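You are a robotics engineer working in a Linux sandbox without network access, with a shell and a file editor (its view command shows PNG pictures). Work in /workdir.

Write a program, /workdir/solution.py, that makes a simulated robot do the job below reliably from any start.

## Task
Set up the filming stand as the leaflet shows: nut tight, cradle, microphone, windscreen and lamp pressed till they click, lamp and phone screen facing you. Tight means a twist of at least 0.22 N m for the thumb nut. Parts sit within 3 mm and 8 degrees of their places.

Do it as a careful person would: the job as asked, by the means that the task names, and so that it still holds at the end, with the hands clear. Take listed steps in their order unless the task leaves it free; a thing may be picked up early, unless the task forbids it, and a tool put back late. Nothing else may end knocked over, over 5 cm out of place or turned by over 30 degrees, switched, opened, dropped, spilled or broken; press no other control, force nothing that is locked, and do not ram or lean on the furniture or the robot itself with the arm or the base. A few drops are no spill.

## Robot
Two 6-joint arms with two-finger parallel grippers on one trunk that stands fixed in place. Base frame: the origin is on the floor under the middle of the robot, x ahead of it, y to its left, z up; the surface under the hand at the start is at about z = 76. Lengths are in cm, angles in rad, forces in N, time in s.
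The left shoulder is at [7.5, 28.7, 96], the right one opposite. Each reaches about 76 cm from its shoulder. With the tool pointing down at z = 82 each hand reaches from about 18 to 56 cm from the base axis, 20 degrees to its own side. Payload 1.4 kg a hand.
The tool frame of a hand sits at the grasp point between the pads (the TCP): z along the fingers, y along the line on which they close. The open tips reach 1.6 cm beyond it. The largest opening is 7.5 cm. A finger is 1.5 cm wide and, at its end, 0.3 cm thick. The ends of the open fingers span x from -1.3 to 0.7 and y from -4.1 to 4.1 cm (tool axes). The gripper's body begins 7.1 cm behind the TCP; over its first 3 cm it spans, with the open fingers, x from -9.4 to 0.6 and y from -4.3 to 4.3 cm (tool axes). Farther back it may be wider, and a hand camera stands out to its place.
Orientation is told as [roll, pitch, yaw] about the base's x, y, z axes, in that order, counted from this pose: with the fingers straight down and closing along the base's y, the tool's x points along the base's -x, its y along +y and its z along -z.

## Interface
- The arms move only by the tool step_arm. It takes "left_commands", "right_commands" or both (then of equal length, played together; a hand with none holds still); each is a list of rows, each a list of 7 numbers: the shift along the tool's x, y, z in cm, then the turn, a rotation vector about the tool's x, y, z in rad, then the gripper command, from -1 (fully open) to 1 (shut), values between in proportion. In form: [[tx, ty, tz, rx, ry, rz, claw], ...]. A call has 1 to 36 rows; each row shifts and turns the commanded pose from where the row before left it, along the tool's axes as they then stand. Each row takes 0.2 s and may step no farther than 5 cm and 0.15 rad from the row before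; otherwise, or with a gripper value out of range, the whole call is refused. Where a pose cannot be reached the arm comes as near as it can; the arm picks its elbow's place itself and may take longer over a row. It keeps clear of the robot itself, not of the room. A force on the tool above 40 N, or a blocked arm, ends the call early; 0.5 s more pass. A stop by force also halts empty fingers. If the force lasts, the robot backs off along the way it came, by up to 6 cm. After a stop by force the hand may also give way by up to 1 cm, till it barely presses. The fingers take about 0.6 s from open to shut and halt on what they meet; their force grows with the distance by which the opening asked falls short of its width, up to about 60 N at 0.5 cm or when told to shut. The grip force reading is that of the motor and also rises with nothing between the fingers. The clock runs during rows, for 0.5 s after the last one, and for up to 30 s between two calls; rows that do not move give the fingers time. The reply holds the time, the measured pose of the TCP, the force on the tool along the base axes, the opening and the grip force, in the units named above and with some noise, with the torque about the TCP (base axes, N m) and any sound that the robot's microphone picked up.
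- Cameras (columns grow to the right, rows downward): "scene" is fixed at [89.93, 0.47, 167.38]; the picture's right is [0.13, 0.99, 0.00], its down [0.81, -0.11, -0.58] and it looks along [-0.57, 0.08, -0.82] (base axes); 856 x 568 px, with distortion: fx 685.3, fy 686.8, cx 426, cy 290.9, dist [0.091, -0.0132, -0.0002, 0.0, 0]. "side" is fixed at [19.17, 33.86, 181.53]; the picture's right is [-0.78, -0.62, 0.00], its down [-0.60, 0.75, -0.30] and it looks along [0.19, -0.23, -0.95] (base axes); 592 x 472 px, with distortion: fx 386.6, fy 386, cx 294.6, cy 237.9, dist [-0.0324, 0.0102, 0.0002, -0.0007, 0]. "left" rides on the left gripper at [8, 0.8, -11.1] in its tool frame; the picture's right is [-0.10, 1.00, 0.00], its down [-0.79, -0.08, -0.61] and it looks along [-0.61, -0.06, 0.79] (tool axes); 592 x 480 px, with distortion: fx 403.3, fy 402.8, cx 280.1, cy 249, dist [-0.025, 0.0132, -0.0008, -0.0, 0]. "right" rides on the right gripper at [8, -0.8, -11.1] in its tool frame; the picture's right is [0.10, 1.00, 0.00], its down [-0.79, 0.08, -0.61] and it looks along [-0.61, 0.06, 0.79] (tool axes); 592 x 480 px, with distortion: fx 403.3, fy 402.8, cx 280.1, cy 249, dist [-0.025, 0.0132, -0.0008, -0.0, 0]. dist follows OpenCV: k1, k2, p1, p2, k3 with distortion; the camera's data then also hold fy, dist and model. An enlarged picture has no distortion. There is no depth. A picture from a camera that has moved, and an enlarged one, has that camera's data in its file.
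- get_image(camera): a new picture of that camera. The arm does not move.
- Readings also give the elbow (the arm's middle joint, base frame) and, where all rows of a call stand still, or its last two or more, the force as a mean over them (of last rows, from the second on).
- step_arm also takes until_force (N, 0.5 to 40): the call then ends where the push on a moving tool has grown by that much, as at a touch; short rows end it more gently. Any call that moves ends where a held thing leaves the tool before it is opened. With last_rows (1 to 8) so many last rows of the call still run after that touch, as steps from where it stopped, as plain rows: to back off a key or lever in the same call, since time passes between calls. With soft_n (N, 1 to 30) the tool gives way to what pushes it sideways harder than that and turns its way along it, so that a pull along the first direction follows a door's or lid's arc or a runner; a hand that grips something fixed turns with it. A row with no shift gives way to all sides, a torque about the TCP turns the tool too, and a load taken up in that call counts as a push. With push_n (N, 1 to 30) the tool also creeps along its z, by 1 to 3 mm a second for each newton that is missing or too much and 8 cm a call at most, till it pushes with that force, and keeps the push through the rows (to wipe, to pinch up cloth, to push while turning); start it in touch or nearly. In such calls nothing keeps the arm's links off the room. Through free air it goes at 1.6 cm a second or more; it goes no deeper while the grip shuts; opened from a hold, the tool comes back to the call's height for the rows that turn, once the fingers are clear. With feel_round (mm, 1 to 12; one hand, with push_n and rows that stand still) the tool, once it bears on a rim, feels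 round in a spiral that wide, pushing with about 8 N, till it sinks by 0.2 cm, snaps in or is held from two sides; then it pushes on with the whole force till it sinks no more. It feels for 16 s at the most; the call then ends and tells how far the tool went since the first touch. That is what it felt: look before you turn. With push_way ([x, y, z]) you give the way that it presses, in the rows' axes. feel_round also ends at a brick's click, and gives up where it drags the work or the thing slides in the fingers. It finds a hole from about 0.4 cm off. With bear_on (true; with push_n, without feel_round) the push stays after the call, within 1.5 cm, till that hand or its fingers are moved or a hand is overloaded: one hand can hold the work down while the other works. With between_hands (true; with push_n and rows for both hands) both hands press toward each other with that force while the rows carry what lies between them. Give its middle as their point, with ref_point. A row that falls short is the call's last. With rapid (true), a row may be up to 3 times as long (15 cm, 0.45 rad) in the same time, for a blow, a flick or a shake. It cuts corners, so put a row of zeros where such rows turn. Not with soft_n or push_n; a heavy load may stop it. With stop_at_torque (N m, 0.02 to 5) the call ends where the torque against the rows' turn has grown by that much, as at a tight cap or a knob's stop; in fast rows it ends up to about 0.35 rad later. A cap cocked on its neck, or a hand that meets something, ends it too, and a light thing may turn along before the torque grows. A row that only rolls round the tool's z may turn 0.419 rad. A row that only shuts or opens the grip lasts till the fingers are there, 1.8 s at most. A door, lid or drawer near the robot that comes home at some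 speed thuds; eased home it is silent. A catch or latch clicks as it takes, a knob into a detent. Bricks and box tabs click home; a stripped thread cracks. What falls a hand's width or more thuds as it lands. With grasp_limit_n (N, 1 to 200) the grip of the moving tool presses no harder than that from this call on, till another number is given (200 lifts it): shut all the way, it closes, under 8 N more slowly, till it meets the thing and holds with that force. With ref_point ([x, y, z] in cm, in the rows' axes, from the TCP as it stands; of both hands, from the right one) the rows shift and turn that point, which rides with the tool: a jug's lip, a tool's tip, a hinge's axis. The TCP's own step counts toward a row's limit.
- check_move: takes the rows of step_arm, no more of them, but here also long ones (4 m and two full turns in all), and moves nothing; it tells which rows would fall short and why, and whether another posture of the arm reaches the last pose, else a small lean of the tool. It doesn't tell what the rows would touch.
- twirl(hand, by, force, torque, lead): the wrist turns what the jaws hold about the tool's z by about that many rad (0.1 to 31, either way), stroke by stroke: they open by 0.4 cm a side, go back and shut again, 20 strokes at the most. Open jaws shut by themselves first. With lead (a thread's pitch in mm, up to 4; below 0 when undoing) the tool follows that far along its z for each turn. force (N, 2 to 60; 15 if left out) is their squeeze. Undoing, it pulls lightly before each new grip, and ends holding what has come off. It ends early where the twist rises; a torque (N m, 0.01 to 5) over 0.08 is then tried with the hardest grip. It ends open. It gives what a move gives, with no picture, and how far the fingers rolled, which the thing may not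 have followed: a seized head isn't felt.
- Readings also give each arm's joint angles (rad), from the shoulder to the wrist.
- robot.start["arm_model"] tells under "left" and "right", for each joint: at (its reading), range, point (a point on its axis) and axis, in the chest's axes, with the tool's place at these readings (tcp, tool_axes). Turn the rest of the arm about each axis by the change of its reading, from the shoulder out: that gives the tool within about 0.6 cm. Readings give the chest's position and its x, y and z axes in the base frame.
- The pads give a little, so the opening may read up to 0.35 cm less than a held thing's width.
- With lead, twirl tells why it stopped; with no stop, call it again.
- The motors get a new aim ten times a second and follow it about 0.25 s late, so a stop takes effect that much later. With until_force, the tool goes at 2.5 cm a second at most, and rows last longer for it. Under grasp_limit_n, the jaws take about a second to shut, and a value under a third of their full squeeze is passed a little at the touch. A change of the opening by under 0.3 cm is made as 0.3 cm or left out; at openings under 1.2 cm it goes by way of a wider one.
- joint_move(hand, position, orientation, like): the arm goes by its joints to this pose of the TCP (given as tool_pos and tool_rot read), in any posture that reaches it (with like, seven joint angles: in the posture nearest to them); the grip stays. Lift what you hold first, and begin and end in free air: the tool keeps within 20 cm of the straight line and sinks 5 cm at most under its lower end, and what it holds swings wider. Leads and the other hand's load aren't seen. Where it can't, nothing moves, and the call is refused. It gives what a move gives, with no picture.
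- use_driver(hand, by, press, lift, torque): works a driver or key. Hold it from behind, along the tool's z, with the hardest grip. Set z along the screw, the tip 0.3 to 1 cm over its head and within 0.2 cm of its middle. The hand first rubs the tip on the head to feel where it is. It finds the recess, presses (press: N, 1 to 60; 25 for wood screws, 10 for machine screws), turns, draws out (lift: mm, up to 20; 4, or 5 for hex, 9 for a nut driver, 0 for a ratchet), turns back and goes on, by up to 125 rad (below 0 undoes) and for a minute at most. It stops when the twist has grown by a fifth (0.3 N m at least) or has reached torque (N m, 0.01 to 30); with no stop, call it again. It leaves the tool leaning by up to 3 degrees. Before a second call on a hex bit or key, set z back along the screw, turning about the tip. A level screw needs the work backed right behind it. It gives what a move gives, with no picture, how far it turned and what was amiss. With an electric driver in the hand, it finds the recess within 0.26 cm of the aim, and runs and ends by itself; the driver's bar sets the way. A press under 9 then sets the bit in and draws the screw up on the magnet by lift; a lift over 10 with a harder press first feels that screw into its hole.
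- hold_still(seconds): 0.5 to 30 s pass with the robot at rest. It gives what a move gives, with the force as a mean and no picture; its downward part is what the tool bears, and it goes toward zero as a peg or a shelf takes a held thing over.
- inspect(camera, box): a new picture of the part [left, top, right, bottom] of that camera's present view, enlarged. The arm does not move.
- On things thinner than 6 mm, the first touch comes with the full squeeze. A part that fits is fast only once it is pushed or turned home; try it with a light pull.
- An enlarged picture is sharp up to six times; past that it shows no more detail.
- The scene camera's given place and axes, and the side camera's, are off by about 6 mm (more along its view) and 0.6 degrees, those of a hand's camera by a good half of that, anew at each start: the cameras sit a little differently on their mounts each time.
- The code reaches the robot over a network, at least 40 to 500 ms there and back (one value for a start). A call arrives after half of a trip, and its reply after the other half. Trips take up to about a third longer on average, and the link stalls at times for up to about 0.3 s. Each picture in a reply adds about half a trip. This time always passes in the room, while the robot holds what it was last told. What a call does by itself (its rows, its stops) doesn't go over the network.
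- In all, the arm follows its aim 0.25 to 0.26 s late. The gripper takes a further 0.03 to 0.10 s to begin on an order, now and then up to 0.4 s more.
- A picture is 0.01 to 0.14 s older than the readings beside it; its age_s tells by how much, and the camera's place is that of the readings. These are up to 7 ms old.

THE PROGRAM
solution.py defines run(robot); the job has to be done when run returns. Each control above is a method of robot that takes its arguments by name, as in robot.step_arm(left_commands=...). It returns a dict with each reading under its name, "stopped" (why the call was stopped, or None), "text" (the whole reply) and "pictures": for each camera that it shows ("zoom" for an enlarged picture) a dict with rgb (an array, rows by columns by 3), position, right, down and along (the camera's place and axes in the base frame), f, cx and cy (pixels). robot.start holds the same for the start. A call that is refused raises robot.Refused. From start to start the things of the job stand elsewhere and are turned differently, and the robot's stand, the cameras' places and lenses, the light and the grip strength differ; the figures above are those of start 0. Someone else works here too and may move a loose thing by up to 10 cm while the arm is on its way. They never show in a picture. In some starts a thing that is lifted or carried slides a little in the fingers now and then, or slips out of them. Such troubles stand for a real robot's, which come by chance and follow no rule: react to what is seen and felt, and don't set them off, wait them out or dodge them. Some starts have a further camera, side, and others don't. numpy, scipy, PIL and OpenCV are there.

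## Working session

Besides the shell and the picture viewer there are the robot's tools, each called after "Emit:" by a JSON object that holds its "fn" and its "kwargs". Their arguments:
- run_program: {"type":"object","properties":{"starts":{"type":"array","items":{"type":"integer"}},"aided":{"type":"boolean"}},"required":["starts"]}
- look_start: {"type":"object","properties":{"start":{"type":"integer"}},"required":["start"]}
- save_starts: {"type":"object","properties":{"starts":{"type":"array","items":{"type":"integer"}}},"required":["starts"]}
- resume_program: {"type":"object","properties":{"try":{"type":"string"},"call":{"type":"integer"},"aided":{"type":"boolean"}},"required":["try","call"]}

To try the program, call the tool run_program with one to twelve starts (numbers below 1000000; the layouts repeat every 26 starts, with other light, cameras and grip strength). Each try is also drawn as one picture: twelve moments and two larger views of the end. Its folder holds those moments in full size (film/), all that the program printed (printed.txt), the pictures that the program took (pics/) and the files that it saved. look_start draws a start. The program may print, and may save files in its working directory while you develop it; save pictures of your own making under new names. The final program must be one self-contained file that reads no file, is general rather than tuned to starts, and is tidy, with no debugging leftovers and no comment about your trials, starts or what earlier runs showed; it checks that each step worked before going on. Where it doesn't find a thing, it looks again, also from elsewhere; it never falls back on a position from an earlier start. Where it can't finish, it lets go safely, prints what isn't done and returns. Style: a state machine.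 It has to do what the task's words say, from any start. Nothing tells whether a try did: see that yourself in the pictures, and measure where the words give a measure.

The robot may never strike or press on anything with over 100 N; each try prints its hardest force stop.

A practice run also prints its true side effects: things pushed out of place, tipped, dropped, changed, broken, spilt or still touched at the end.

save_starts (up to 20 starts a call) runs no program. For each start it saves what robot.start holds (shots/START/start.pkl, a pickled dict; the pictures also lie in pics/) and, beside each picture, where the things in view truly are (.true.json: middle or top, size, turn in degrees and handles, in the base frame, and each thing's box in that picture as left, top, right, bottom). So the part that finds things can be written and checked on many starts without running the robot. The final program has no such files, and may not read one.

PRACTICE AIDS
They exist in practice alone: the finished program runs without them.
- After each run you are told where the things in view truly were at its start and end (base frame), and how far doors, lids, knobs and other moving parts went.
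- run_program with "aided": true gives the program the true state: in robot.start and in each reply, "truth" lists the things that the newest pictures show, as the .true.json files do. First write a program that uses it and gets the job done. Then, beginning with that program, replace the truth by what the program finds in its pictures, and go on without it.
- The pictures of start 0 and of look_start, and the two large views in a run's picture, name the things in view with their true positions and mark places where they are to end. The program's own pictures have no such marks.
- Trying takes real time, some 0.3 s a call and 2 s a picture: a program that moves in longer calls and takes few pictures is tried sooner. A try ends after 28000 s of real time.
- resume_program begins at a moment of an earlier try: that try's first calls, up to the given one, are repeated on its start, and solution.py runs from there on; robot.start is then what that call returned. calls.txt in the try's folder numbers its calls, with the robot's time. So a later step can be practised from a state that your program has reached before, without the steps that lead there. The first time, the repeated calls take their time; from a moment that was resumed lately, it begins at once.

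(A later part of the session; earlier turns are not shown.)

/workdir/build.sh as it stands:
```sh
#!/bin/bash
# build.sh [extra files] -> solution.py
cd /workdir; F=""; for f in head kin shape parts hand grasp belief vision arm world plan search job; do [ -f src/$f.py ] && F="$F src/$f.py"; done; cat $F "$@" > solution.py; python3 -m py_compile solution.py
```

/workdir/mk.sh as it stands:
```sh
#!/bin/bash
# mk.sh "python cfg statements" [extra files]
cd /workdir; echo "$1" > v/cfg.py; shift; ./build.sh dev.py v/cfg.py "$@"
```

View /workdir/runs/057_start158/film.png

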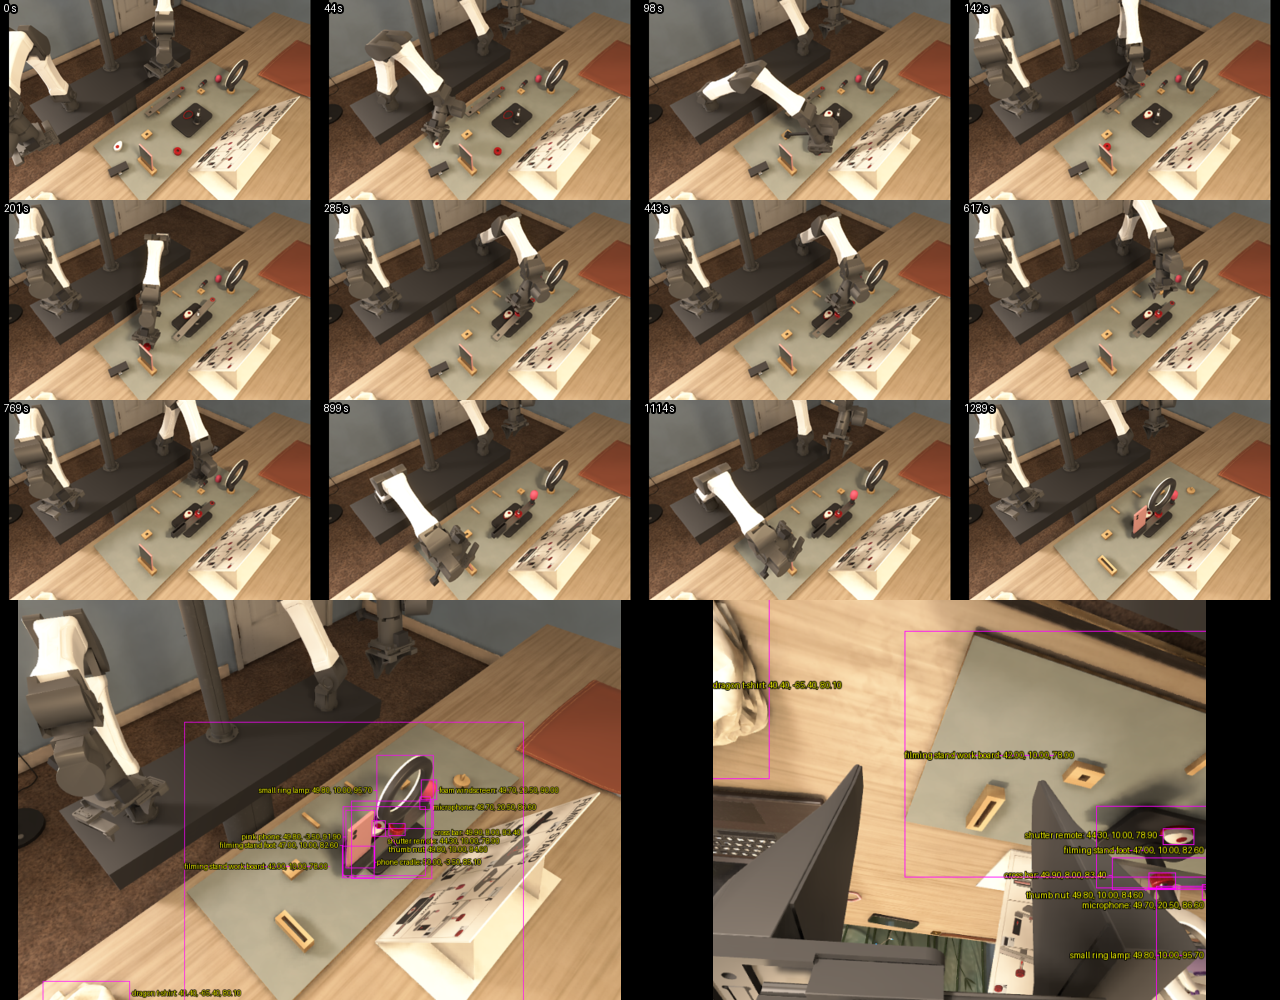

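```bash
cd /workdir && ls runs/057_start158/pics | grep png | awk -F_ '$1>=0' | tail -110 | tr '\n' ' '; cat mont.py
```

```text
522_zoom.png 525_right.png 528_right.png 534_right.png 535_zoom.png 540_left.png 541_right.png 542_zoom.png 543_zoom.png 544_right.png 545_zoom.png 546_zoom.png 547_zoom.png 553_right.png 554_zoom.png 555_zoom.png 560_left.png 561_right.png 563_zoom.png 564_zoom.png 570_right.png 571_zoom.png 572_zoom.png 577_left.png 578_right.png 579_zoom.png 580_zoom.png 586_right.png 587_zoom.png 588_zoom.png 594_left.png 595_right.png 596_zoom.png 597_zoom.png 601_right.png 602_zoom.png 603_zoom.png 610_right.png 611_zoom.png 612_zoom.png 619_right.png 620_zoom.png 621_zoom.png 626_right.png 627_zoom.png 628_zoom.png 635_right.png 636_zoom.png 637_zoom.png 644_right.png 645_zoom.png 646_zoom.png 650_right.png 651_zoom.png 652_zoom.png 657_right.png 658_zoom.png 659_zoom.png 664_left.png 665_right.png 666_zoom.png 667_zoom.png 671_right.png 672_zoom.png 673_zoom.png 679_right.png 680_zoom.png 681_zoom.png 687_right.png 688_zoom.png 689_zoom.png 695_right.png 699_right.png 703_right.png 704_zoom.png 707_right.png 714_right.png 721_right.png 722_zoom.png 726_left.png 727_right.png 728_zoom.png 729_zoom.png 734_right.png 735_zoom.png 736_zoom.png 743_right.png 747_right.png 752_left.png 753_zoom.png 756_left.png 759_left.png 766_left.png 767_zoom.png 772_right.png 773_left.png 774_zoom.png 775_zoom.png 779_left.png 780_zoom.png 781_zoom.png 784_left.png 785_zoom.png 786_zoom.png 796_zoom.png 797_zoom.png 800_zoom.png 801_zoom.png 802_zoom.png 803_zoom.png import sys,cv2,numpy as np,os
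out,cols,scale=sys.argv[1],int(sys.argv[2]),float(sys.argv[3]); fs=[f for f in sys.argv[4:] if os.path.exists(f)]
W,H=int(592*scale),int(484*scale); ims=[]
for f in fs:
    i=cv2.imread(f); k=min(W/i.shape[1],H/i.shape[0]); i=cv2.resize(i,None,fx=k,fy=k,interpolation=cv2.INTER_AREA if k<1 else cv2.INTER_CUBIC)[:H,:W]
    cv2.putText(i,os.path.basename(f)[:-4],(3,14),0,0.5,(0,255,255),1); ims.append(i)
M=np.zeros((-(-len(ims)//cols)*H,min(cols,len(ims))*W,3),np.uint8)
for k,i in enumerate(ims): M[k//cols*H:k//cols*H+i.shape[0],k%cols*W:k%cols*W+i.shape[1]]=i
cv2.imwrite(out,M)
```

```bash
cd /workdir && P=runs/057_start158/pics; python3 mont.py v/m.png 4 0.62 $P/534_right.png $P/535_zoom.png $P/540_left.png $P/541_right.png $P/542_zoom.png $P/544_right.png $P/545_zoom.png $P/546_zoom.png $P/553_right.png $P/554_zoom.png $P/555_zoom.png $P/560_left.png $P/561_right.png $P/563_zoom.png $P/570_right.png $P/571_zoom.png
```

```text
(no output)
```

View /workdir/v/m.png

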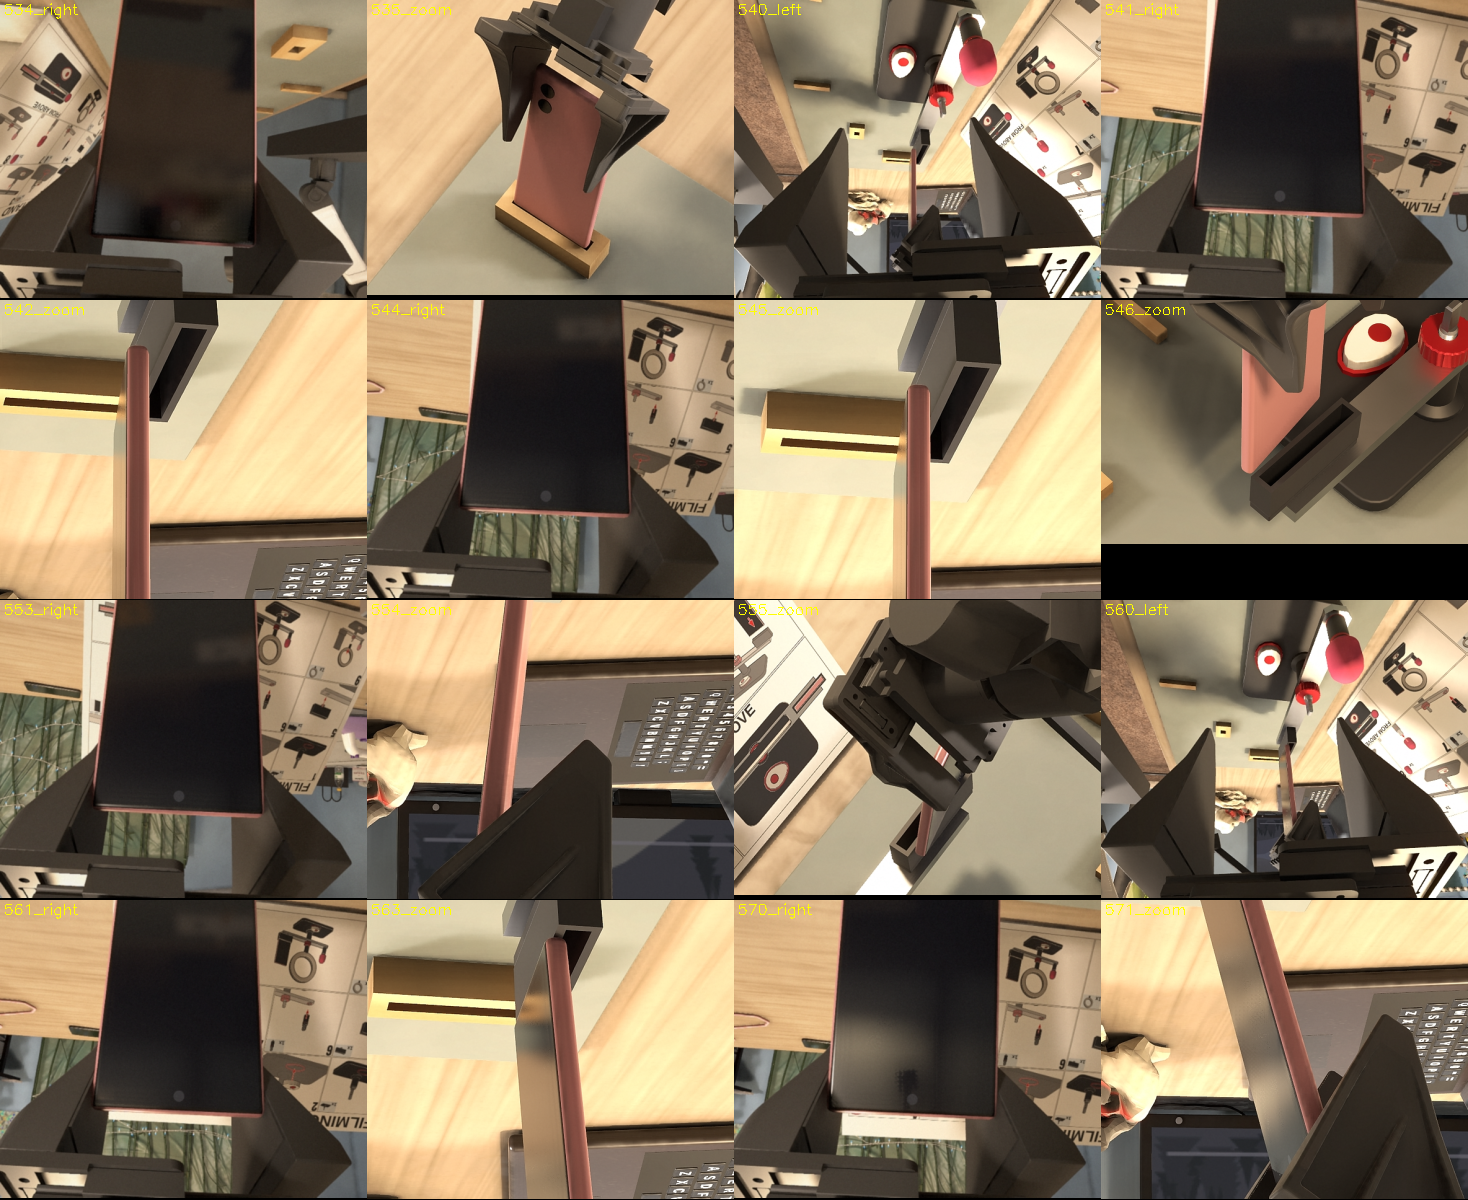

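```bash
cd /workdir && ./mk.sh pass; df -h /workdir | tail -1; du -sh runs
```

```text
/dev/vda        252G   26G   56G  32% /
24G	runs
```

Emit:
{"fn": "run_program", "kwargs": {"starts": [158,152,153,161,162,163,164,165]}}

```text
start 158: the program ran to its end; ended at 1014 s after 549 calls; force stops 0; side effects: none; picture: runs/058_start158/film.png
truly, at the start (base frame, cm): shutter remote middle [33.5, -25.1, 77.5], turned 113.0 degrees; cross bar middle [30.0, 9.0, 78.4], turned -90.0 degrees; pink phone middle [49.5, -22.0, 84.2], turned 0.0 degrees; thumb nut middle [53.9, -7.9, 77.6], turned -17.0 degrees; phone cradle middle [42.7, -31.6, 77.7], turned -106.0 degrees; microphone middle [35.1, 33.4, 77.9], turned -85.0 degrees; foam windscreen middle [39.2, 42.0, 78.9], turned -86.0 degrees; small ring lamp middle [49.0, 40.0, 87.6], turned -90.0 degrees; filming stand work board middle [42.0, 10.0, 78.0], turned -90.0 degrees; filming stand foot middle [47.0, 10.0, 82.6], turned -90.0 degrees; dragon t-shirt middle [40.4, -65.4, 80.1], its own corners (two of the hem, then the upper outer ends) [[26.9, -61.0, 76.2], [40.5, -63.6, 76.1], [31.9, -73.0, 76.3], [33.5, -57.6, 76.1]], the middle of its top edge [54.4, -66.3, 76.9], 13% lying open
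truly, at the end (base frame, cm): shutter remote middle [44.3, 10.0, 78.9], turned -90.0 degrees; cross bar middle [49.8, 8.0, 83.4], turned -91.0 degrees; pink phone middle [49.7, -3.5, 91.9], turned -92.0 degrees; thumb nut middle [49.8, 10.0, 84.6], turned -11.0 degrees; phone cradle middle [49.6, -3.5, 85.1], turned 88.0 degrees; microphone middle [50.0, 20.5, 86.6], turned -177.0 degrees; foam windscreen middle [50.0, 20.5, 90.0], turned -79.0 degrees; small ring lamp middle [49.8, 10.0, 95.7], turned -89.0 degrees; dragon t-shirt middle [40.4, -65.4, 80.1], its own corners (two of the hem, then the upper outer ends) [[26.9, -61.0, 76.2], [40.5, -63.6, 76.1], [31.9, -73.0, 76.3], [33.5, -57.6, 76.1]], the middle of its top edge [54.4, -66.3, 76.9], 13% lying open; filming stand work board middle [42.0, 10.0, 78.0], turned -90.0 degrees; filming stand foot middle [47.0, 10.0, 82.6], turned -90.0 degrees
nut: stopped in row 18 (left hand): the held thing left the tool; the commanded pose is now the measured one
The stand is set up.

start 152: the program ran to its end; ended at 1098 s after 548 calls; force stops 0; side effects: none; picture: runs/058_start152/film.png
truly, at the start (base frame, cm): shutter remote middle [37.3, -39.4, 77.5], turned -131.0 degrees; cross bar middle [30.0, -6.0, 78.4], turned -90.0 degrees; pink phone middle [49.5, -37.0, 84.2], turned 0.0 degrees; thumb nut middle [53.3, -26.2, 77.6], turned -19.0 degrees; phone cradle middle [30.3, -24.6, 77.7], turned -16.0 degrees; microphone middle [46.3, 12.4, 77.9], turned 127.0 degrees; foam windscreen middle [34.1, 27.1, 78.9], turned -147.0 degrees; small ring lamp middle [49.0, 25.0, 87.6], turned -90.0 degrees; filming stand work board middle [42.0, -5.0, 78.0], turned -90.0 degrees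; filming stand foot middle [47.0, -5.0, 82.6], turned -90.0 degrees
truly, at the end (base frame, cm): shutter remote middle [44.2, -5.0, 78.9], turned -90.0 degrees; cross bar middle [49.8, -7.0, 83.4], turned -90.0 degrees; pink phone middle [49.6, -18.5, 91.8], turned -89.0 degrees; thumb nut middle [49.8, -5.0, 84.6], turned 5.0 degrees; phone cradle middle [49.7, -18.5, 85.0], turned 91.0 degrees; microphone middle [49.9, 5.5, 86.6], turned -91.0 degrees; foam windscreen middle [49.9, 5.5, 90.0], turned 131.0 degrees; small ring lamp middle [49.8, -5.0, 95.7], turned -90.0 degrees
phone: the fingers are held up
The stand is set up.

start 153: the program ran to its end; ended at 1415 s after 685 calls; force stops 0; side effects: none; picture: runs/058_start153/film.png
truly, at the start (base frame, cm): shutter remote middle [40.4, -39.1, 77.5], turned 21.0 degrees; cross bar middle [30.0, -6.0, 78.4], turned -90.0 degrees; pink phone middle [49.5, -37.0, 84.2], turned 0.0 degrees; thumb nut middle [30.3, -38.4, 77.6], turned -40.0 degrees; phone cradle middle [54.1, -27.9, 77.7], turned -95.0 degrees; microphone middle [32.3, 13.9, 77.9], turned -63.0 degrees; foam windscreen middle [36.2, 18.9, 78.9], turned 10.0 degrees; small ring lamp middle [49.0, 25.0, 87.6], turned -90.0 degrees; filming stand work board middle [42.0, -5.0, 78.0], turned -90.0 degrees; filming stand foot middle [47.0, -5.0, 82.6], turned -90.0 degrees
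truly, at the end (base frame, cm): shutter remote middle [44.2, -5.0, 78.9], turned -90.0 degrees; cross bar middle [49.8, -7.0, 83.4], turned -90.0 degrees; pink phone middle [49.9, -18.6, 91.9], turned -89.0 degrees; thumb nut middle [49.8, -5.0, 84.6], turned -81.0 degrees; phone cradle middle [49.9, -18.5, 85.1], turned 91.0 degrees; microphone middle [49.7, 5.5, 86.6], turned -152.0 degrees; foam windscreen middle [49.7, 5.5, 90.0], turned 34.0 degrees; small ring lamp middle [49.8, -5.0, 95.7], turned -90.0 degrees
cradle: it lies the other way round
cradle: stopped in row 4 (left hand): the held thing left the tool; the commanded pose is now the measured one
The stand is set up.

start 161: the program ran to its end; ended at 1076 s after 543 calls; force stops 0; side effects: none; picture: runs/058_start161/film.png
truly, at the start (base frame, cm): shutter remote middle [45.3, -23.3, 77.5], turned 42.0 degrees; cross bar middle [25.0, 14.0, 78.4], turned -90.0 degrees; pink phone middle [44.5, -17.0, 84.2], turned 0.0 degrees; thumb nut middle [22.9, -19.4, 77.6], turned -106.0 degrees; phone cradle middle [39.8, -9.1, 77.7], turned 60.0 degrees; microphone middle [37.5, 31.6, 77.9], turned 27.0 degrees; foam windscreen middle [33.1, 40.3, 78.9], turned 150.0 degrees; small ring lamp middle [44.0, 45.0, 87.6], turned -90.0 degrees; filming stand work board middle [37.0, 15.0, 78.0], turned -90.0 degrees; filming stand foot middle [42.0, 15.0, 82.6], turned -90.0 degrees; dragon t-shirt middle [35.4, -60.4, 80.1], its own corners (two of the hem, then the upper outer ends) [[21.9, -56.0, 76.2], [35.5, -58.6, 76.1], [26.9, -68.0, 76.3], [28.5, -52.6, 76.1]], the middle of its top edge [49.4, -61.3, 76.9], 13% lying open; leaflet middle [67.0, 15.0, 89.3],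 turned -90.0 degrees
truly, at the end (base frame, cm): shutter remote middle [39.3, 15.0, 78.9], turned -90.0 degrees; cross bar middle [44.9, 13.0, 83.4], turned -90.0 degrees; pink phone middle [45.0, 1.6, 91.9], turned -90.0 degrees; thumb nut middle [44.8, 15.0, 84.6], turned -40.0 degrees; phone cradle middle [44.9, 1.5, 85.1], turned 90.0 degrees; microphone middle [44.8, 25.5, 86.6], turned 163.0 degrees; foam windscreen middle [44.8, 25.5, 90.0], turned 154.0 degrees; small ring lamp middle [44.8, 15.0, 95.7], turned -89.0 degrees; dragon t-shirt middle [35.4, -60.4, 80.1], its own corners (two of the hem, then the upper outer ends) [[21.9, -56.0, 76.2], [35.5, -58.6, 76.1], [26.9, -68.0, 76.3], [28.5, -52.6, 76.1]], the middle of its top edge [49.4, -61.3, 76.9], 13% lying open; filming stand work board middle [37.0, 15.0, 78.0], turned -90.0 degrees; filming stand foot middle [42.0, 15.0, 82.6], turned -90.0 degrees
cradle: stopped in row 21 (right hand): the held thing left the tool; the commanded pose is now the measured one
The stand is set up.

start 162: the program ran to its end; ended at 1096 s after 580 calls; force stops 0; side effects: none; picture: runs/058_start162/film.png
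truly, at the start (base frame, cm): shutter remote middle [31.2, -36.6, 77.5], turned -76.0 degrees; cross bar middle [30.0, -6.0, 78.4], turned -90.0 degrees; pink phone middle [49.5, -37.0, 84.2], turned 0.0 degrees; thumb nut middle [29.8, -25.1, 77.6], turned 100.0 degrees; phone cradle middle [53.0, -23.5, 77.7], turned 84.0 degrees; microphone middle [43.9, 11.9, 77.9], turned 79.0 degrees; foam windscreen middle [27.7, 21.7, 78.9], turned -177.0 degrees; small ring lamp middle [49.0, 25.0, 87.6], turned -90.0 degrees; filming stand work board middle [42.0, -5.0, 78.0], turned -90.0 degrees; filming stand foot middle [47.0, -5.0, 82.6], turned -90.0 degrees
truly, at the end (base frame, cm): shutter remote middle [44.2, -5.0, 78.9], turned -90.0 degrees; cross bar middle [49.8, -7.0, 83.4], turned -90.0 degrees; pink phone middle [49.4, -18.5, 91.9], turned -91.0 degrees; thumb nut middle [49.8, -5.0, 84.6], turned 107.0 degrees; phone cradle middle [49.7, -18.5, 85.1], turned 89.0 degrees; microphone middle [49.8, 5.5, 86.6], turned -82.0 degrees; foam windscreen middle [49.8, 5.5, 90.0], turned -112.0 degrees; small ring lamp middle [49.8, -5.0, 95.7], turned -90.0 degrees; filming stand work board middle [42.0, -5.0, 78.0], turned -90.0 degrees
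cradle: it lies the other way round
nut: it does not show where it was
The stand is set up.

start 163: the program ran to its end; ended at 1147 s after 622 calls; force stops 0; side effects: none; picture: runs/058_start163/film.png
truly, at the start (base frame, cm): shutter remote middle [44.6, -29.0, 77.5], turned -147.0 degrees; cross bar middle [35.0, 4.0, 78.4], turned -90.0 degrees; pink phone middle [54.5, -27.0, 84.2], turned 0.0 degrees; thumb nut middle [37.6, -16.4, 77.6], turned 39.0 degrees; phone cradle middle [47.0, -18.3, 77.7], turned -99.0 degrees; microphone middle [39.3, 26.2, 77.9], turned -80.0 degrees; foam windscreen middle [40.4, 31.9, 78.9], turned -109.0 degrees; small ring lamp middle [54.0, 35.0, 87.6], turned -90.0 degrees; filming stand work board middle [47.0, 5.0, 78.0], turned -90.0 degrees; filming stand foot middle [52.0, 5.0, 82.6], turned -90.0 degrees
truly, at the end (base frame, cm): shutter remote middle [49.2, 5.0, 78.9], turned -90.0 degrees; cross bar middle [54.8, 3.0, 83.4], turned -89.0 degrees; pink phone middle [54.8, -8.5, 91.9], turned -90.0 degrees; thumb nut middle [54.8, 5.0, 84.6], turned 62.0 degrees; phone cradle middle [54.9, -8.5, 85.1], turned 90.0 degrees; microphone middle [54.7, 15.5, 86.6], turned 166.0 degrees; foam windscreen middle [54.7, 15.5, 90.0], turned -175.0 degrees; small ring lamp middle [54.8, 5.0, 95.7], turned -90.0 degrees
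remote: it does not show where it was
The stand is set up.

start 164: the program ran to its end; ended at 1146 s after 578 calls; force stops 0; side effects: none; picture: runs/058_start164/film.png
truly, at the start (base frame, cm): shutter remote middle [34.1, -20.3, 77.5], turned 178.0 degrees; cross bar middle [30.0, 14.0, 78.4], turned -90.0 degrees; pink phone middle [49.5, -17.0, 84.2], turned 0.0 degrees; thumb nut middle [57.5, -7.2, 77.6], turned 165.0 degrees; phone cradle middle [38.7, -12.3, 77.7], turned -173.0 degrees; microphone middle [43.5, 36.9, 77.9], turned -97.0 degrees; foam windscreen middle [27.7, 45.4, 78.9], turned -96.0 degrees; small ring lamp middle [49.0, 45.0, 87.6], turned -90.0 degrees; filming stand work board middle [42.0, 15.0, 78.0], turned -90.0 degrees; filming stand foot middle [47.0, 15.0, 82.6], turned -90.0 degrees; leaflet middle [72.0, 15.0, 89.3], turned -90.0 degrees
truly, at the end (base frame, cm): shutter remote middle [44.2, 15.0, 78.9], turned -90.0 degrees; cross bar middle [49.9, 13.0, 83.4], turned -88.0 degrees; pink phone middle [49.5, -17.0, 84.2], turned 0.0 degrees; thumb nut middle [49.8, 15.0, 84.6], turned -168.0 degrees; phone cradle middle [50.2, 1.5, 85.1], turned -89.0 degrees; microphone middle [58.4, 24.9, 78.5], turned -126.0 degrees; foam windscreen middle [61.7, 24.2, 79.2], turned -159.0 degrees; small ring lamp middle [49.0, 45.0, 87.6], turned -90.0 degrees; dragon t-shirt middle [40.4, -60.4, 80.1], its own corners (two of the hem, then the upper outer ends) [[26.9, -56.0, 76.2], [40.5, -58.6, 76.1], [31.9, -68.0, 76.3], [33.5, -52.6, 76.1]], the middle of its top edge [54.4, -61.3, 76.9], 13% lying open; filming stand work board middle [42.0, 15.0, 78.0], turned -90.0 degrees; filming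 stand foot middle [47.0, 15.0, 82.6], turned -90.0 degrees
windscreen: it did not click
windscreen: it does not show where it was
windscreen: no hold takes it to its place
windscreen: no hold takes it to its place
windscreen: no hold takes it to its place
windscreen: no hold takes it to its place
windscreen: no hold takes it to its place
windscreen: no hold takes it to its place
windscreen: no hold takes it to its place
windscreen: no hold takes it to its place
windscreen: no hold takes it to its place
windscreen: no hold takes it to its place
windscreen: no hold takes it to its place
windscreen: no hold takes it to its place
windscreen: no hold takes it to its place
windscreen: no hold takes it to its place
windscreen: no hold takes it to its place
windscreen: no hold takes it to its place
windscreen: no hold takes it to its place
windscreen: no hold takes it to its place
windscreen: no hold takes it to its place
windscreen: no hold takes it to its place
windscreen: no hold takes it to its place
windscreen: no hold takes it to its place
Not done: windscreen, phone, lamp

start 165: the program ran to its end; ended at 1798 s after 807 calls; force stops 0; side effects: none; picture: runs/058_start165/film.png
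truly, at the start (base frame, cm): shutter remote middle [63.3, -28.1, 77.5], turned 18.0 degrees; cross bar middle [35.0, 4.0, 78.4], turned -90.0 degrees; pink phone middle [54.5, -27.0, 84.2], turned 0.0 degrees; thumb nut middle [36.7, -15.8, 77.6], turned -14.0 degrees; phone cradle middle [57.4, -35.0, 77.7], turned 12.0 degrees; microphone middle [45.7, 32.5, 77.9], turned -137.0 degrees; foam windscreen middle [37.3, 30.7, 78.9], turned 72.0 degrees; small ring lamp middle [54.0, 35.0, 87.6], turned -90.0 degrees; filming stand work board middle [47.0, 5.0, 78.0], turned -90.0 degrees; filming stand foot middle [52.0, 5.0, 82.6], turned -90.0 degrees
truly, at the end (base frame, cm): shutter remote middle [49.2, 5.0, 78.9], turned -90.0 degrees; cross bar middle [54.8, 3.0, 83.4], turned -90.0 degrees; pink phone middle [54.8, -8.6, 91.9], turned -90.0 degrees; thumb nut middle [54.8, 5.0, 84.6], turned 7.0 degrees; phone cradle middle [54.9, -8.5, 85.1], turned 90.0 degrees; microphone middle [54.8, 15.5, 86.6], turned -163.0 degrees; foam windscreen middle [54.8, 15.5, 90.0], turned 74.0 degrees; small ring lamp middle [54.8, 5.0, 95.7], turned -90.0 degrees
truly, parts that move: laptop lid turns from 0 (shut) to 125 (open) degrees: 110.1 at the start, 110.1 to 110.1 on the way, 110.1 at the end
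remote: the fingers missed it
remote: the fingers missed it
remote: the looks do not agree on where it is
remote: no hold can take it
bar: stopped in row 6 (left hand): the held thing left the tool; the commanded pose is now the measured one
phone: the fingers are held up
The stand is set up.
```

```bash
cd /workdir; awk '/== .* microphone seat/{f=1} f' runs/058_start164/log.txt | cut -c1-230 | head -130
```

```text
== 329 microphone seat clock 669 real 1032 cpu 88 mem 405
  333 see microphone 0.70 v153 [left:0.71 scene:0.78] inhand [0.  0.1 0. ]mm [ 0.1 -0.  -0.3] toseat [-4.6 -0.  31. ]mm [ 0.3  0.6 -1.2] sd [0.33 0.38 0.3 ]
  336 settle False in 3 err [-1.2  1.3 -2.5] 0.6deg margin 0.45
  338 see microphone 0.68 v153 [left:0.67 scene:0.67] inhand [-0.2 -0.1  0. ]mm [-0.1  0.  -0.6] toseat [-2.  -0.   9.1]mm [-0.2  0.5 -0.9] sd [0.28 0.34 0.26]
  339 settle True in 1 err [-0.2  0.2 -0.8] 0.7deg margin 0.44
    340 push rows 3 F [-3.5  0.2  1.7] M [-0.05  0.1  -0.08] w 1.99 off [ 0.4 -0.8  6.4]
    341 push rows 20 F [ 2.7  0.2 -0.8] M [ 0.04 -0.06  0.06] w 1.99 off [-0.8  0.4  2.3]
    342 push rows 2 F [-1.3  0.6  0.5] M [-0.05  0.05  0.02] w 1.99 off [-1.  -0.8  1.8]
  344 see microphone 0.65 v153 [left:0.67 scene:0.65] inhand [ 0.4 -0.1 -0. ]mm [-0.2  0.   0.4] toseat [ 0.4 -0.   1.8]mm [-0.4  0.4  0.4] sd [0.29 0.38 0.27]
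== 344 microphone press clock 696 real 1082 cpu 92 mem 405
    345 push rows 3 F [-0.2  0.   6.4] M [ 0.02 -0.02  0.04] w 1.99 off [ 0.3  0.7 -0.3]
    346 push rows 3 F [0.5 0.  7.5] M [0.08 0.   0.02] w 1.99 off [-0.3  0.1 -0.7]
    347 push rows 3 F [-1.1  0.  11.2] M [0.05 0.   0.  ] w 1.99 off [-0.6  0.2 -2. ]
    348 push rows 3 F [ 0.5 -1.  12.9] M [ 0.05 -0.07  0.02] w 1.99 off [ 0.   2.2 -2.9]
    349 push rows 3 F [ 0.7 -1.4 15.4] M [ 0.07 -0.08 -0.04] w 1.99 off [-1.9  1.5 -3.7]
   >> 350 heard: snap
    350 push rows 3 F [-0.3  0.  14.5] M [ 0.38 -0.22  0.05] w 1.99 off [-1.4  2.5 -4.9]
    351 push rows 6 F [ 1.3 -0.5 -1.8] M [0.1  0.01 0.02] w 1.99 off [ 0.6 -0.1  1. ]
== 351 microphone release clock 708 real 1108 cpu 92 mem 405
  355 see microphone 0.68 v153 [left:0.72 scene:0.68] toseat [0.1 0.3 0. ]mm [ 0.5 -0.2  0.6] sd [0.31 0.34 0.25]
== 355 windscreen plan clock 712 real 1113 cpu 93 mem 405
  route L3.4[ 0.1 -0.5  2.3] [27.5 44.7 79. ] h106 l24 > [48.9 24.9 90. ] h16 l24 cost 1.1
== 355 windscreen pick clock 712 real 1114 cpu 94 mem 405
  359 see windscreen 0.86 [left:0.81 scene:0.86] togrip [ -1.4  -0.  -83.2]mm [-0.4  1.   0.7]
  360 settle True in 1 err [ 0.6  0.3 -0.3] 0.7deg margin 0.68
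  361 see windscreen 0.81 [left:0.73] togrip [  1.3  -0.8 -38.5]mm [-0.2 -0.1 -0.3]
  362 settle True in 1 err [0.3 0.9 1.2] 0.3deg margin 0.65
  363 see windscreen 0.84 [left:0.62] togrip [ 0.1 -0.9 -1.3]mm [-0.3  0.  -0.2]
  364 settle True in 1 err [-0.7  0.6 -0.2] 0.8deg margin 0.64
  365 grip left 0.0 12 -> 2.59 14.8
  368 see windscreen 0.85 [left:0.75 scene:0.76] inhand 
== 368 windscreen plan clock 734 real 1138 cpu 96 mem 405
  route L3.4[ 0.2 -0.4  2.3] [27.3 44.7 81.7] h108 l25 > [48.9 24.9 89.9] h25 l25 cost 0.7
== 368 windscreen seat clock 734 real 1138 cpu 96 mem 405
  371 see windscreen 0.79 [left:0.71 scene:0.68] inhand [0.3 0.1 0.2]mm [ 0.2 -0.5 -0.1] toseat [-5.4  0.2 61. ]mm [ 0.9 -0.4 -0.2] sd [0.46 0.45 0.37]
  374 settle True in 3 err [0.3 0.3 0.1] 0.7deg margin 0.72
  376 see windscreen 0.83 [left:0.74 scene:0.69] inhand [-0.3 -0.  -0. ]mm [-0.   0.7  0.1] toseat [-0.2  0.2 25.2]mm [ 0.4  0.9 -0.9] sd [0.31 0.34 0.31]
  378 settle False in 2 err [ 0.2 -0.1  0.5] 1.2deg margin 0.72
    379 push rows 6 F [ 1.  -0.4  3.1] M [ 0.02  0.05 -0.03] w 3.18 off [-5.2  5.9 20.2]
    380 push rows 20 F [2.9 0.8 0. ] M [-0.04 -0.04  0.  ] w 3.18 off [-0.   1.9 15.6]
    381 push rows 4 F [ 2.2 -0.1  0.7] M [-0.03 -0.01  0.  ] w 3.18 off [0.7 2.5 9.8]
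    382 push rows 20 F [ 1.2 -0.4 -0.5] M [ 0.01 -0.06  0.04] w 3.18 off [0.2 1.4 6.3]
    383 push rows 2 F [ 1.4 -0.2  0.5] M [0.04 0.02 0.  ] w 3.18 off [0.2 1.6 5.6]
  385 see windscreen 0.66 [left:0.75 scene:0.72] inhand [ 0.5 -1.2  0.3]mm [-1.6 -0.7 -0. ] toseat [0.2 0.4 6. ]mm [-1.4 -0.6 -0.4] sd [0.36 0.35 0.31]
== 385 windscreen press clock 767 real 1202 cpu 100 mem 405
    386 push rows 3 F [ 1.3 -0.1  7.5] M [-0.01 -0.01  0.  ] w 3.18 off [ 1.  -0.3  2.1]
   >> 387 heard: snap
    387 push rows 3 F [ 0.1  0.4 10.6] M [-0.06 -0.03  0.01] w 3.18 off [-1.7 -1.  -2.5]
   >> 388 heard: pop
    388 push rows 6 F [ 0.4 -0.3 -0.3] M [-0.02 -0.02 -0.01] w 3.18 off [ 1.2 -0.5 -0.5]
  390 see windscreen 0.86 [left:0.75 scene:0.72] inhand [-0.2  0.7  0.9]mm [ 0.9  0.5 -0.1] toseat [0.6 0.5 0.5]mm [-0.6 -0.4 -0.5] sd [0.32 0.36 0.31]
  !! SETBACK it did not click
== 390 windscreen recover clock 773 real 1219 cpu 101 mem 405
  391 grip left 0.0 12 -> 3.18 12.9
  393 see windscreen 0.86 [left:0.76 scene:0.71] inhand [-0. -0. -0.]mm [-0.  -0.  -0.1] toseat [0.5 0.4 0.4]mm [-0.5 -0.4 -0.7] sd [0.31 0.35 0.29]
== 393 windscreen plan clock 776 real 1228 cpu 102 mem 405
  route L3.4[ 0.1 -0.4  2.1] [49.  24.8 89.8] h25 l24 > [49.  24.9 89.7] h26 l25 cost 2.2
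== 393 windscreen seat clock 776 real 1228 cpu 102 mem 405
  400 see windscreen 0.76 [left:0.60 right:0.58] inhand [-0.2 -0.5  0.3]mm [-0.5  0.9 -0.6] toseat [-0.8 -0.4 51.2]mm [-0.8  0.8 -0.7] sd [0.49 0.49 0.34]
  403 settle False in 3 err [ 0.5 -1.   0.5] 0.7deg margin 0.74
  406 see windscreen 0.86 [left:0.66 right:0.59 scene:0.61] inhand [-0.1  0.1 -0.1]mm [0.1 0.  0.1] toseat [ 0.7  0.  26.7]mm [ 0.4  0.5 -0.1] sd [0.27 0.32 0.23]
  408 settle False in 2 err [ 0.1  0.2 -2.8] 0.7deg margin 0.75
    409 push rows 6 F [-0.6 -0.1  1. ] M [ 0.03  0.04 -0.05] w 3.18 off [-0.2 -0.1  8. ]
  412 see windscreen 0.85 [left:0.67 right:0.65 scene:0.64] inhand [-0.1  0.  -0. ]mm [ 0.1  0.  -0. ] toseat [ 1.6 -0.4  8.8]mm [ 0.2  0.  -0.1] sd [0.25 0.31 0.22]
== 412 windscreen press clock 800 real 1274 cpu 107 mem 405
    413 push rows 3 F [-0.4 -0.8  8.9] M [ 0.05  0.   -0.02] w 3.18 off [ 1.2 -0.2  0.3]
    414 push rows 3 F [ 0.3 -0.4  9.4] M [-0.03 -0.01  0.02] w 3.18 off [ 3.  -0.3 -0.5]
    415 push rows 3 F [-2.1  1.2 10.5] M [ 0.   -0.05 -0.04] w 3.18 off [ 1.  -0.2 -0.9]
    416 push rows 3 F [-0.7 -0.2 11.3] M [ 0.03 -0.09 -0.02] w 3.15 off [ 4.3 -5.2 -5.5]
    417 push rows 3 F [-0.3 -0.9 11.7] M [ 0.   -0.07 -0.01] w 3.15 off [ 1.6 -5.2 -5.9]
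    418 push rows 3 F [ 3.2 -1.3  3.3] M [-0.01 -0.06  0.05] w 3.01 off [  2.3 -29.  -40.2]
    419 push rows 3 F [ 1.9 -2.3  4.9] M [-0.07 -0.11 -0.01] w 2.9 off [  6.  -38.  -47.6]
    420 push rows 3 F [ 0.7 -2.2  7.5] M [ 0.01 -0.27 -0.06] w 2.9 off [  4.7 -39.1 -48.3]
    421 push rows 6 F [-0.1  1.1 -1.5] M [-0.01  0.03 -0.01] w 2.83 off [ 0.  -2.4 -5.4]
  423 see windscreen 0.25 [left:0.55 scene:0.49] inhand [-0.   0.1 -0. ]mm [0. 0. 0.] toseat [ 1.6 -2.9 -5.4]mm [-0.7 -0.4  0.6] sd [0.37 0.38 0.37]
  426 see windscreen 0.12 [left:0.56 scene:0.50 right:0.49] inhand [ 0.   0.1 -0. ]mm [-0. -0.  0.] toseat [ 1.6 -2.8 -5.4]mm [-0.7 -0.4  0.6] sd [0.34 0.35 0.32]
  !! SETBACK it does not show where it was
== 426 windscreen recover clock 817 real 1328 cpu 115 mem 405
  427 grip left 0.0 12 -> 2.83 9.0
  430 see windscreen 0.11 [left:0.56 scene:0.46 right:0.52] inhand [ 0.  0. -0.]mm [-0. -0.  0.] toseat [ 1.6 -2.8 -5.4]mm [-0.7 -0.4  0.5] sd [0.32 0.33 0.3 ]
  433 see windscreen 0.20 [left:0.56 scene:0.46 right:0.52] inhand [-0.  0. -0.]mm [-0. -0.  0.] toseat [ 1.7 -2.8 -5.4]mm [-0.7 -0.4  0.5] sd [0.31 0.32 0.29]
== 433 windscreen plan clock 828 real 1355 cpu 124 mem 405
  route cost 1000.2
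  route cost 1000.2
  route cost 1000.2
  !! SETBACK no hold takes it to its place
== 433 windscreen recover clock 828 real 1360 cpu 129 mem 405
  434 grip left 0.0 12 -> 2.83 8.9
  437 see windscreen 0.22 [left:0.57 scene:0.46 right:0.52] inhand [-0.  0. -0.]mm [-0. -0.  0.]
  440 see windscreen 0.11 [left:0.57 scene:0.46 right:0.52] inhand [ 0.  0. -0.]mm [ 0. -0.  0.]
== 440 windscreen plan clock 844 real 1390 cpu 138 mem 405
  route cost 1000.2
  route cost 1000.2
  route cost 1000.2
  !! SETBACK no hold takes it to its place
== 440 windscreen recover clock 844 real 1394 cpu 142 mem 405
  441 grip left 0.0 12 -> 2.83 9.0
  444 see windscreen 0.18 [left:0.58 scene:0.47 right:0.52] inhand [-0.  0. -0.]mm [ 0. -0.  0.]
  447 see windscreen 0.10 [left:0.59 scene:0.47 right:0.53] inhand [-0.  0. -0.]mm [ 0. -0.  0.]
== 447 windscreen plan clock 859 real 1423 cpu 150 mem 405
  route cost 1000.2
  route cost 1000.2
  route cost 1000.2
  !! SETBACK no hold takes it to its place
== 447 windscreen recover clock 859 real 1429 cpu 155 mem 405
  448 grip left 0.0 12 -> 2.83 8.9
  451 see windscreen 0.11 [left:0.60 scene:0.48 right:0.53] inhand [-0.  0. -0.]mm [ 0. -0.  0.]
  454 see windscreen 0.18 [left:0.61 scene:0.49 right:0.53] inhand [-0.  0. -0.]mm [ 0. -0.  0.]
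== 454 windscreen plan clock 875 real 1457 cpu 164 mem 405
  route cost 1000.2
  route cost 1000.2
  route cost 1000.2
  !! SETBACK no hold takes it to its place
== 454 windscreen recover clock 875 real 1462 cpu 168 mem 405
  455 grip left 0.0 12 -> 2.83 9.0
  458 see windscreen 0.14 [left:0.63 scene:0.49 right:0.59] inhand [ 0.  0. -0.]mm [-0. -0.  0.]
  461 see windscreen 0.17 [left:0.64 scene:0.51 right:0.60] inhand [ 0.  0. -0.]mm [0. 0. 0.]
== 461 windscreen plan clock 891 real 1489 cpu 176 mem 405
  route cost 1000.2
  route cost 1000.2
  route cost 1000.2
  !! SETBACK no hold takes it to its place
== 461 windscreen recover clock 891 real 1493 cpu 180 mem 405
  462 grip left 0.0 12 -> 2.83 8.8
  465 see windscreen 0.12 [left:0.66 scene:0.52 right:0.59] inhand [-0.  0. -0.]mm [0. 0. 0.]
  468 see windscreen 0.15 [left:0.67 scene:0.53 right:0.60] inhand [-0.  0. -0.]mm [ 0. -0.  0.]
== 468 windscreen plan clock 906 real 1524 cpu 188 mem 405
  route cost 1000.2
  route cost 1000.2
  route cost 1000.2
```

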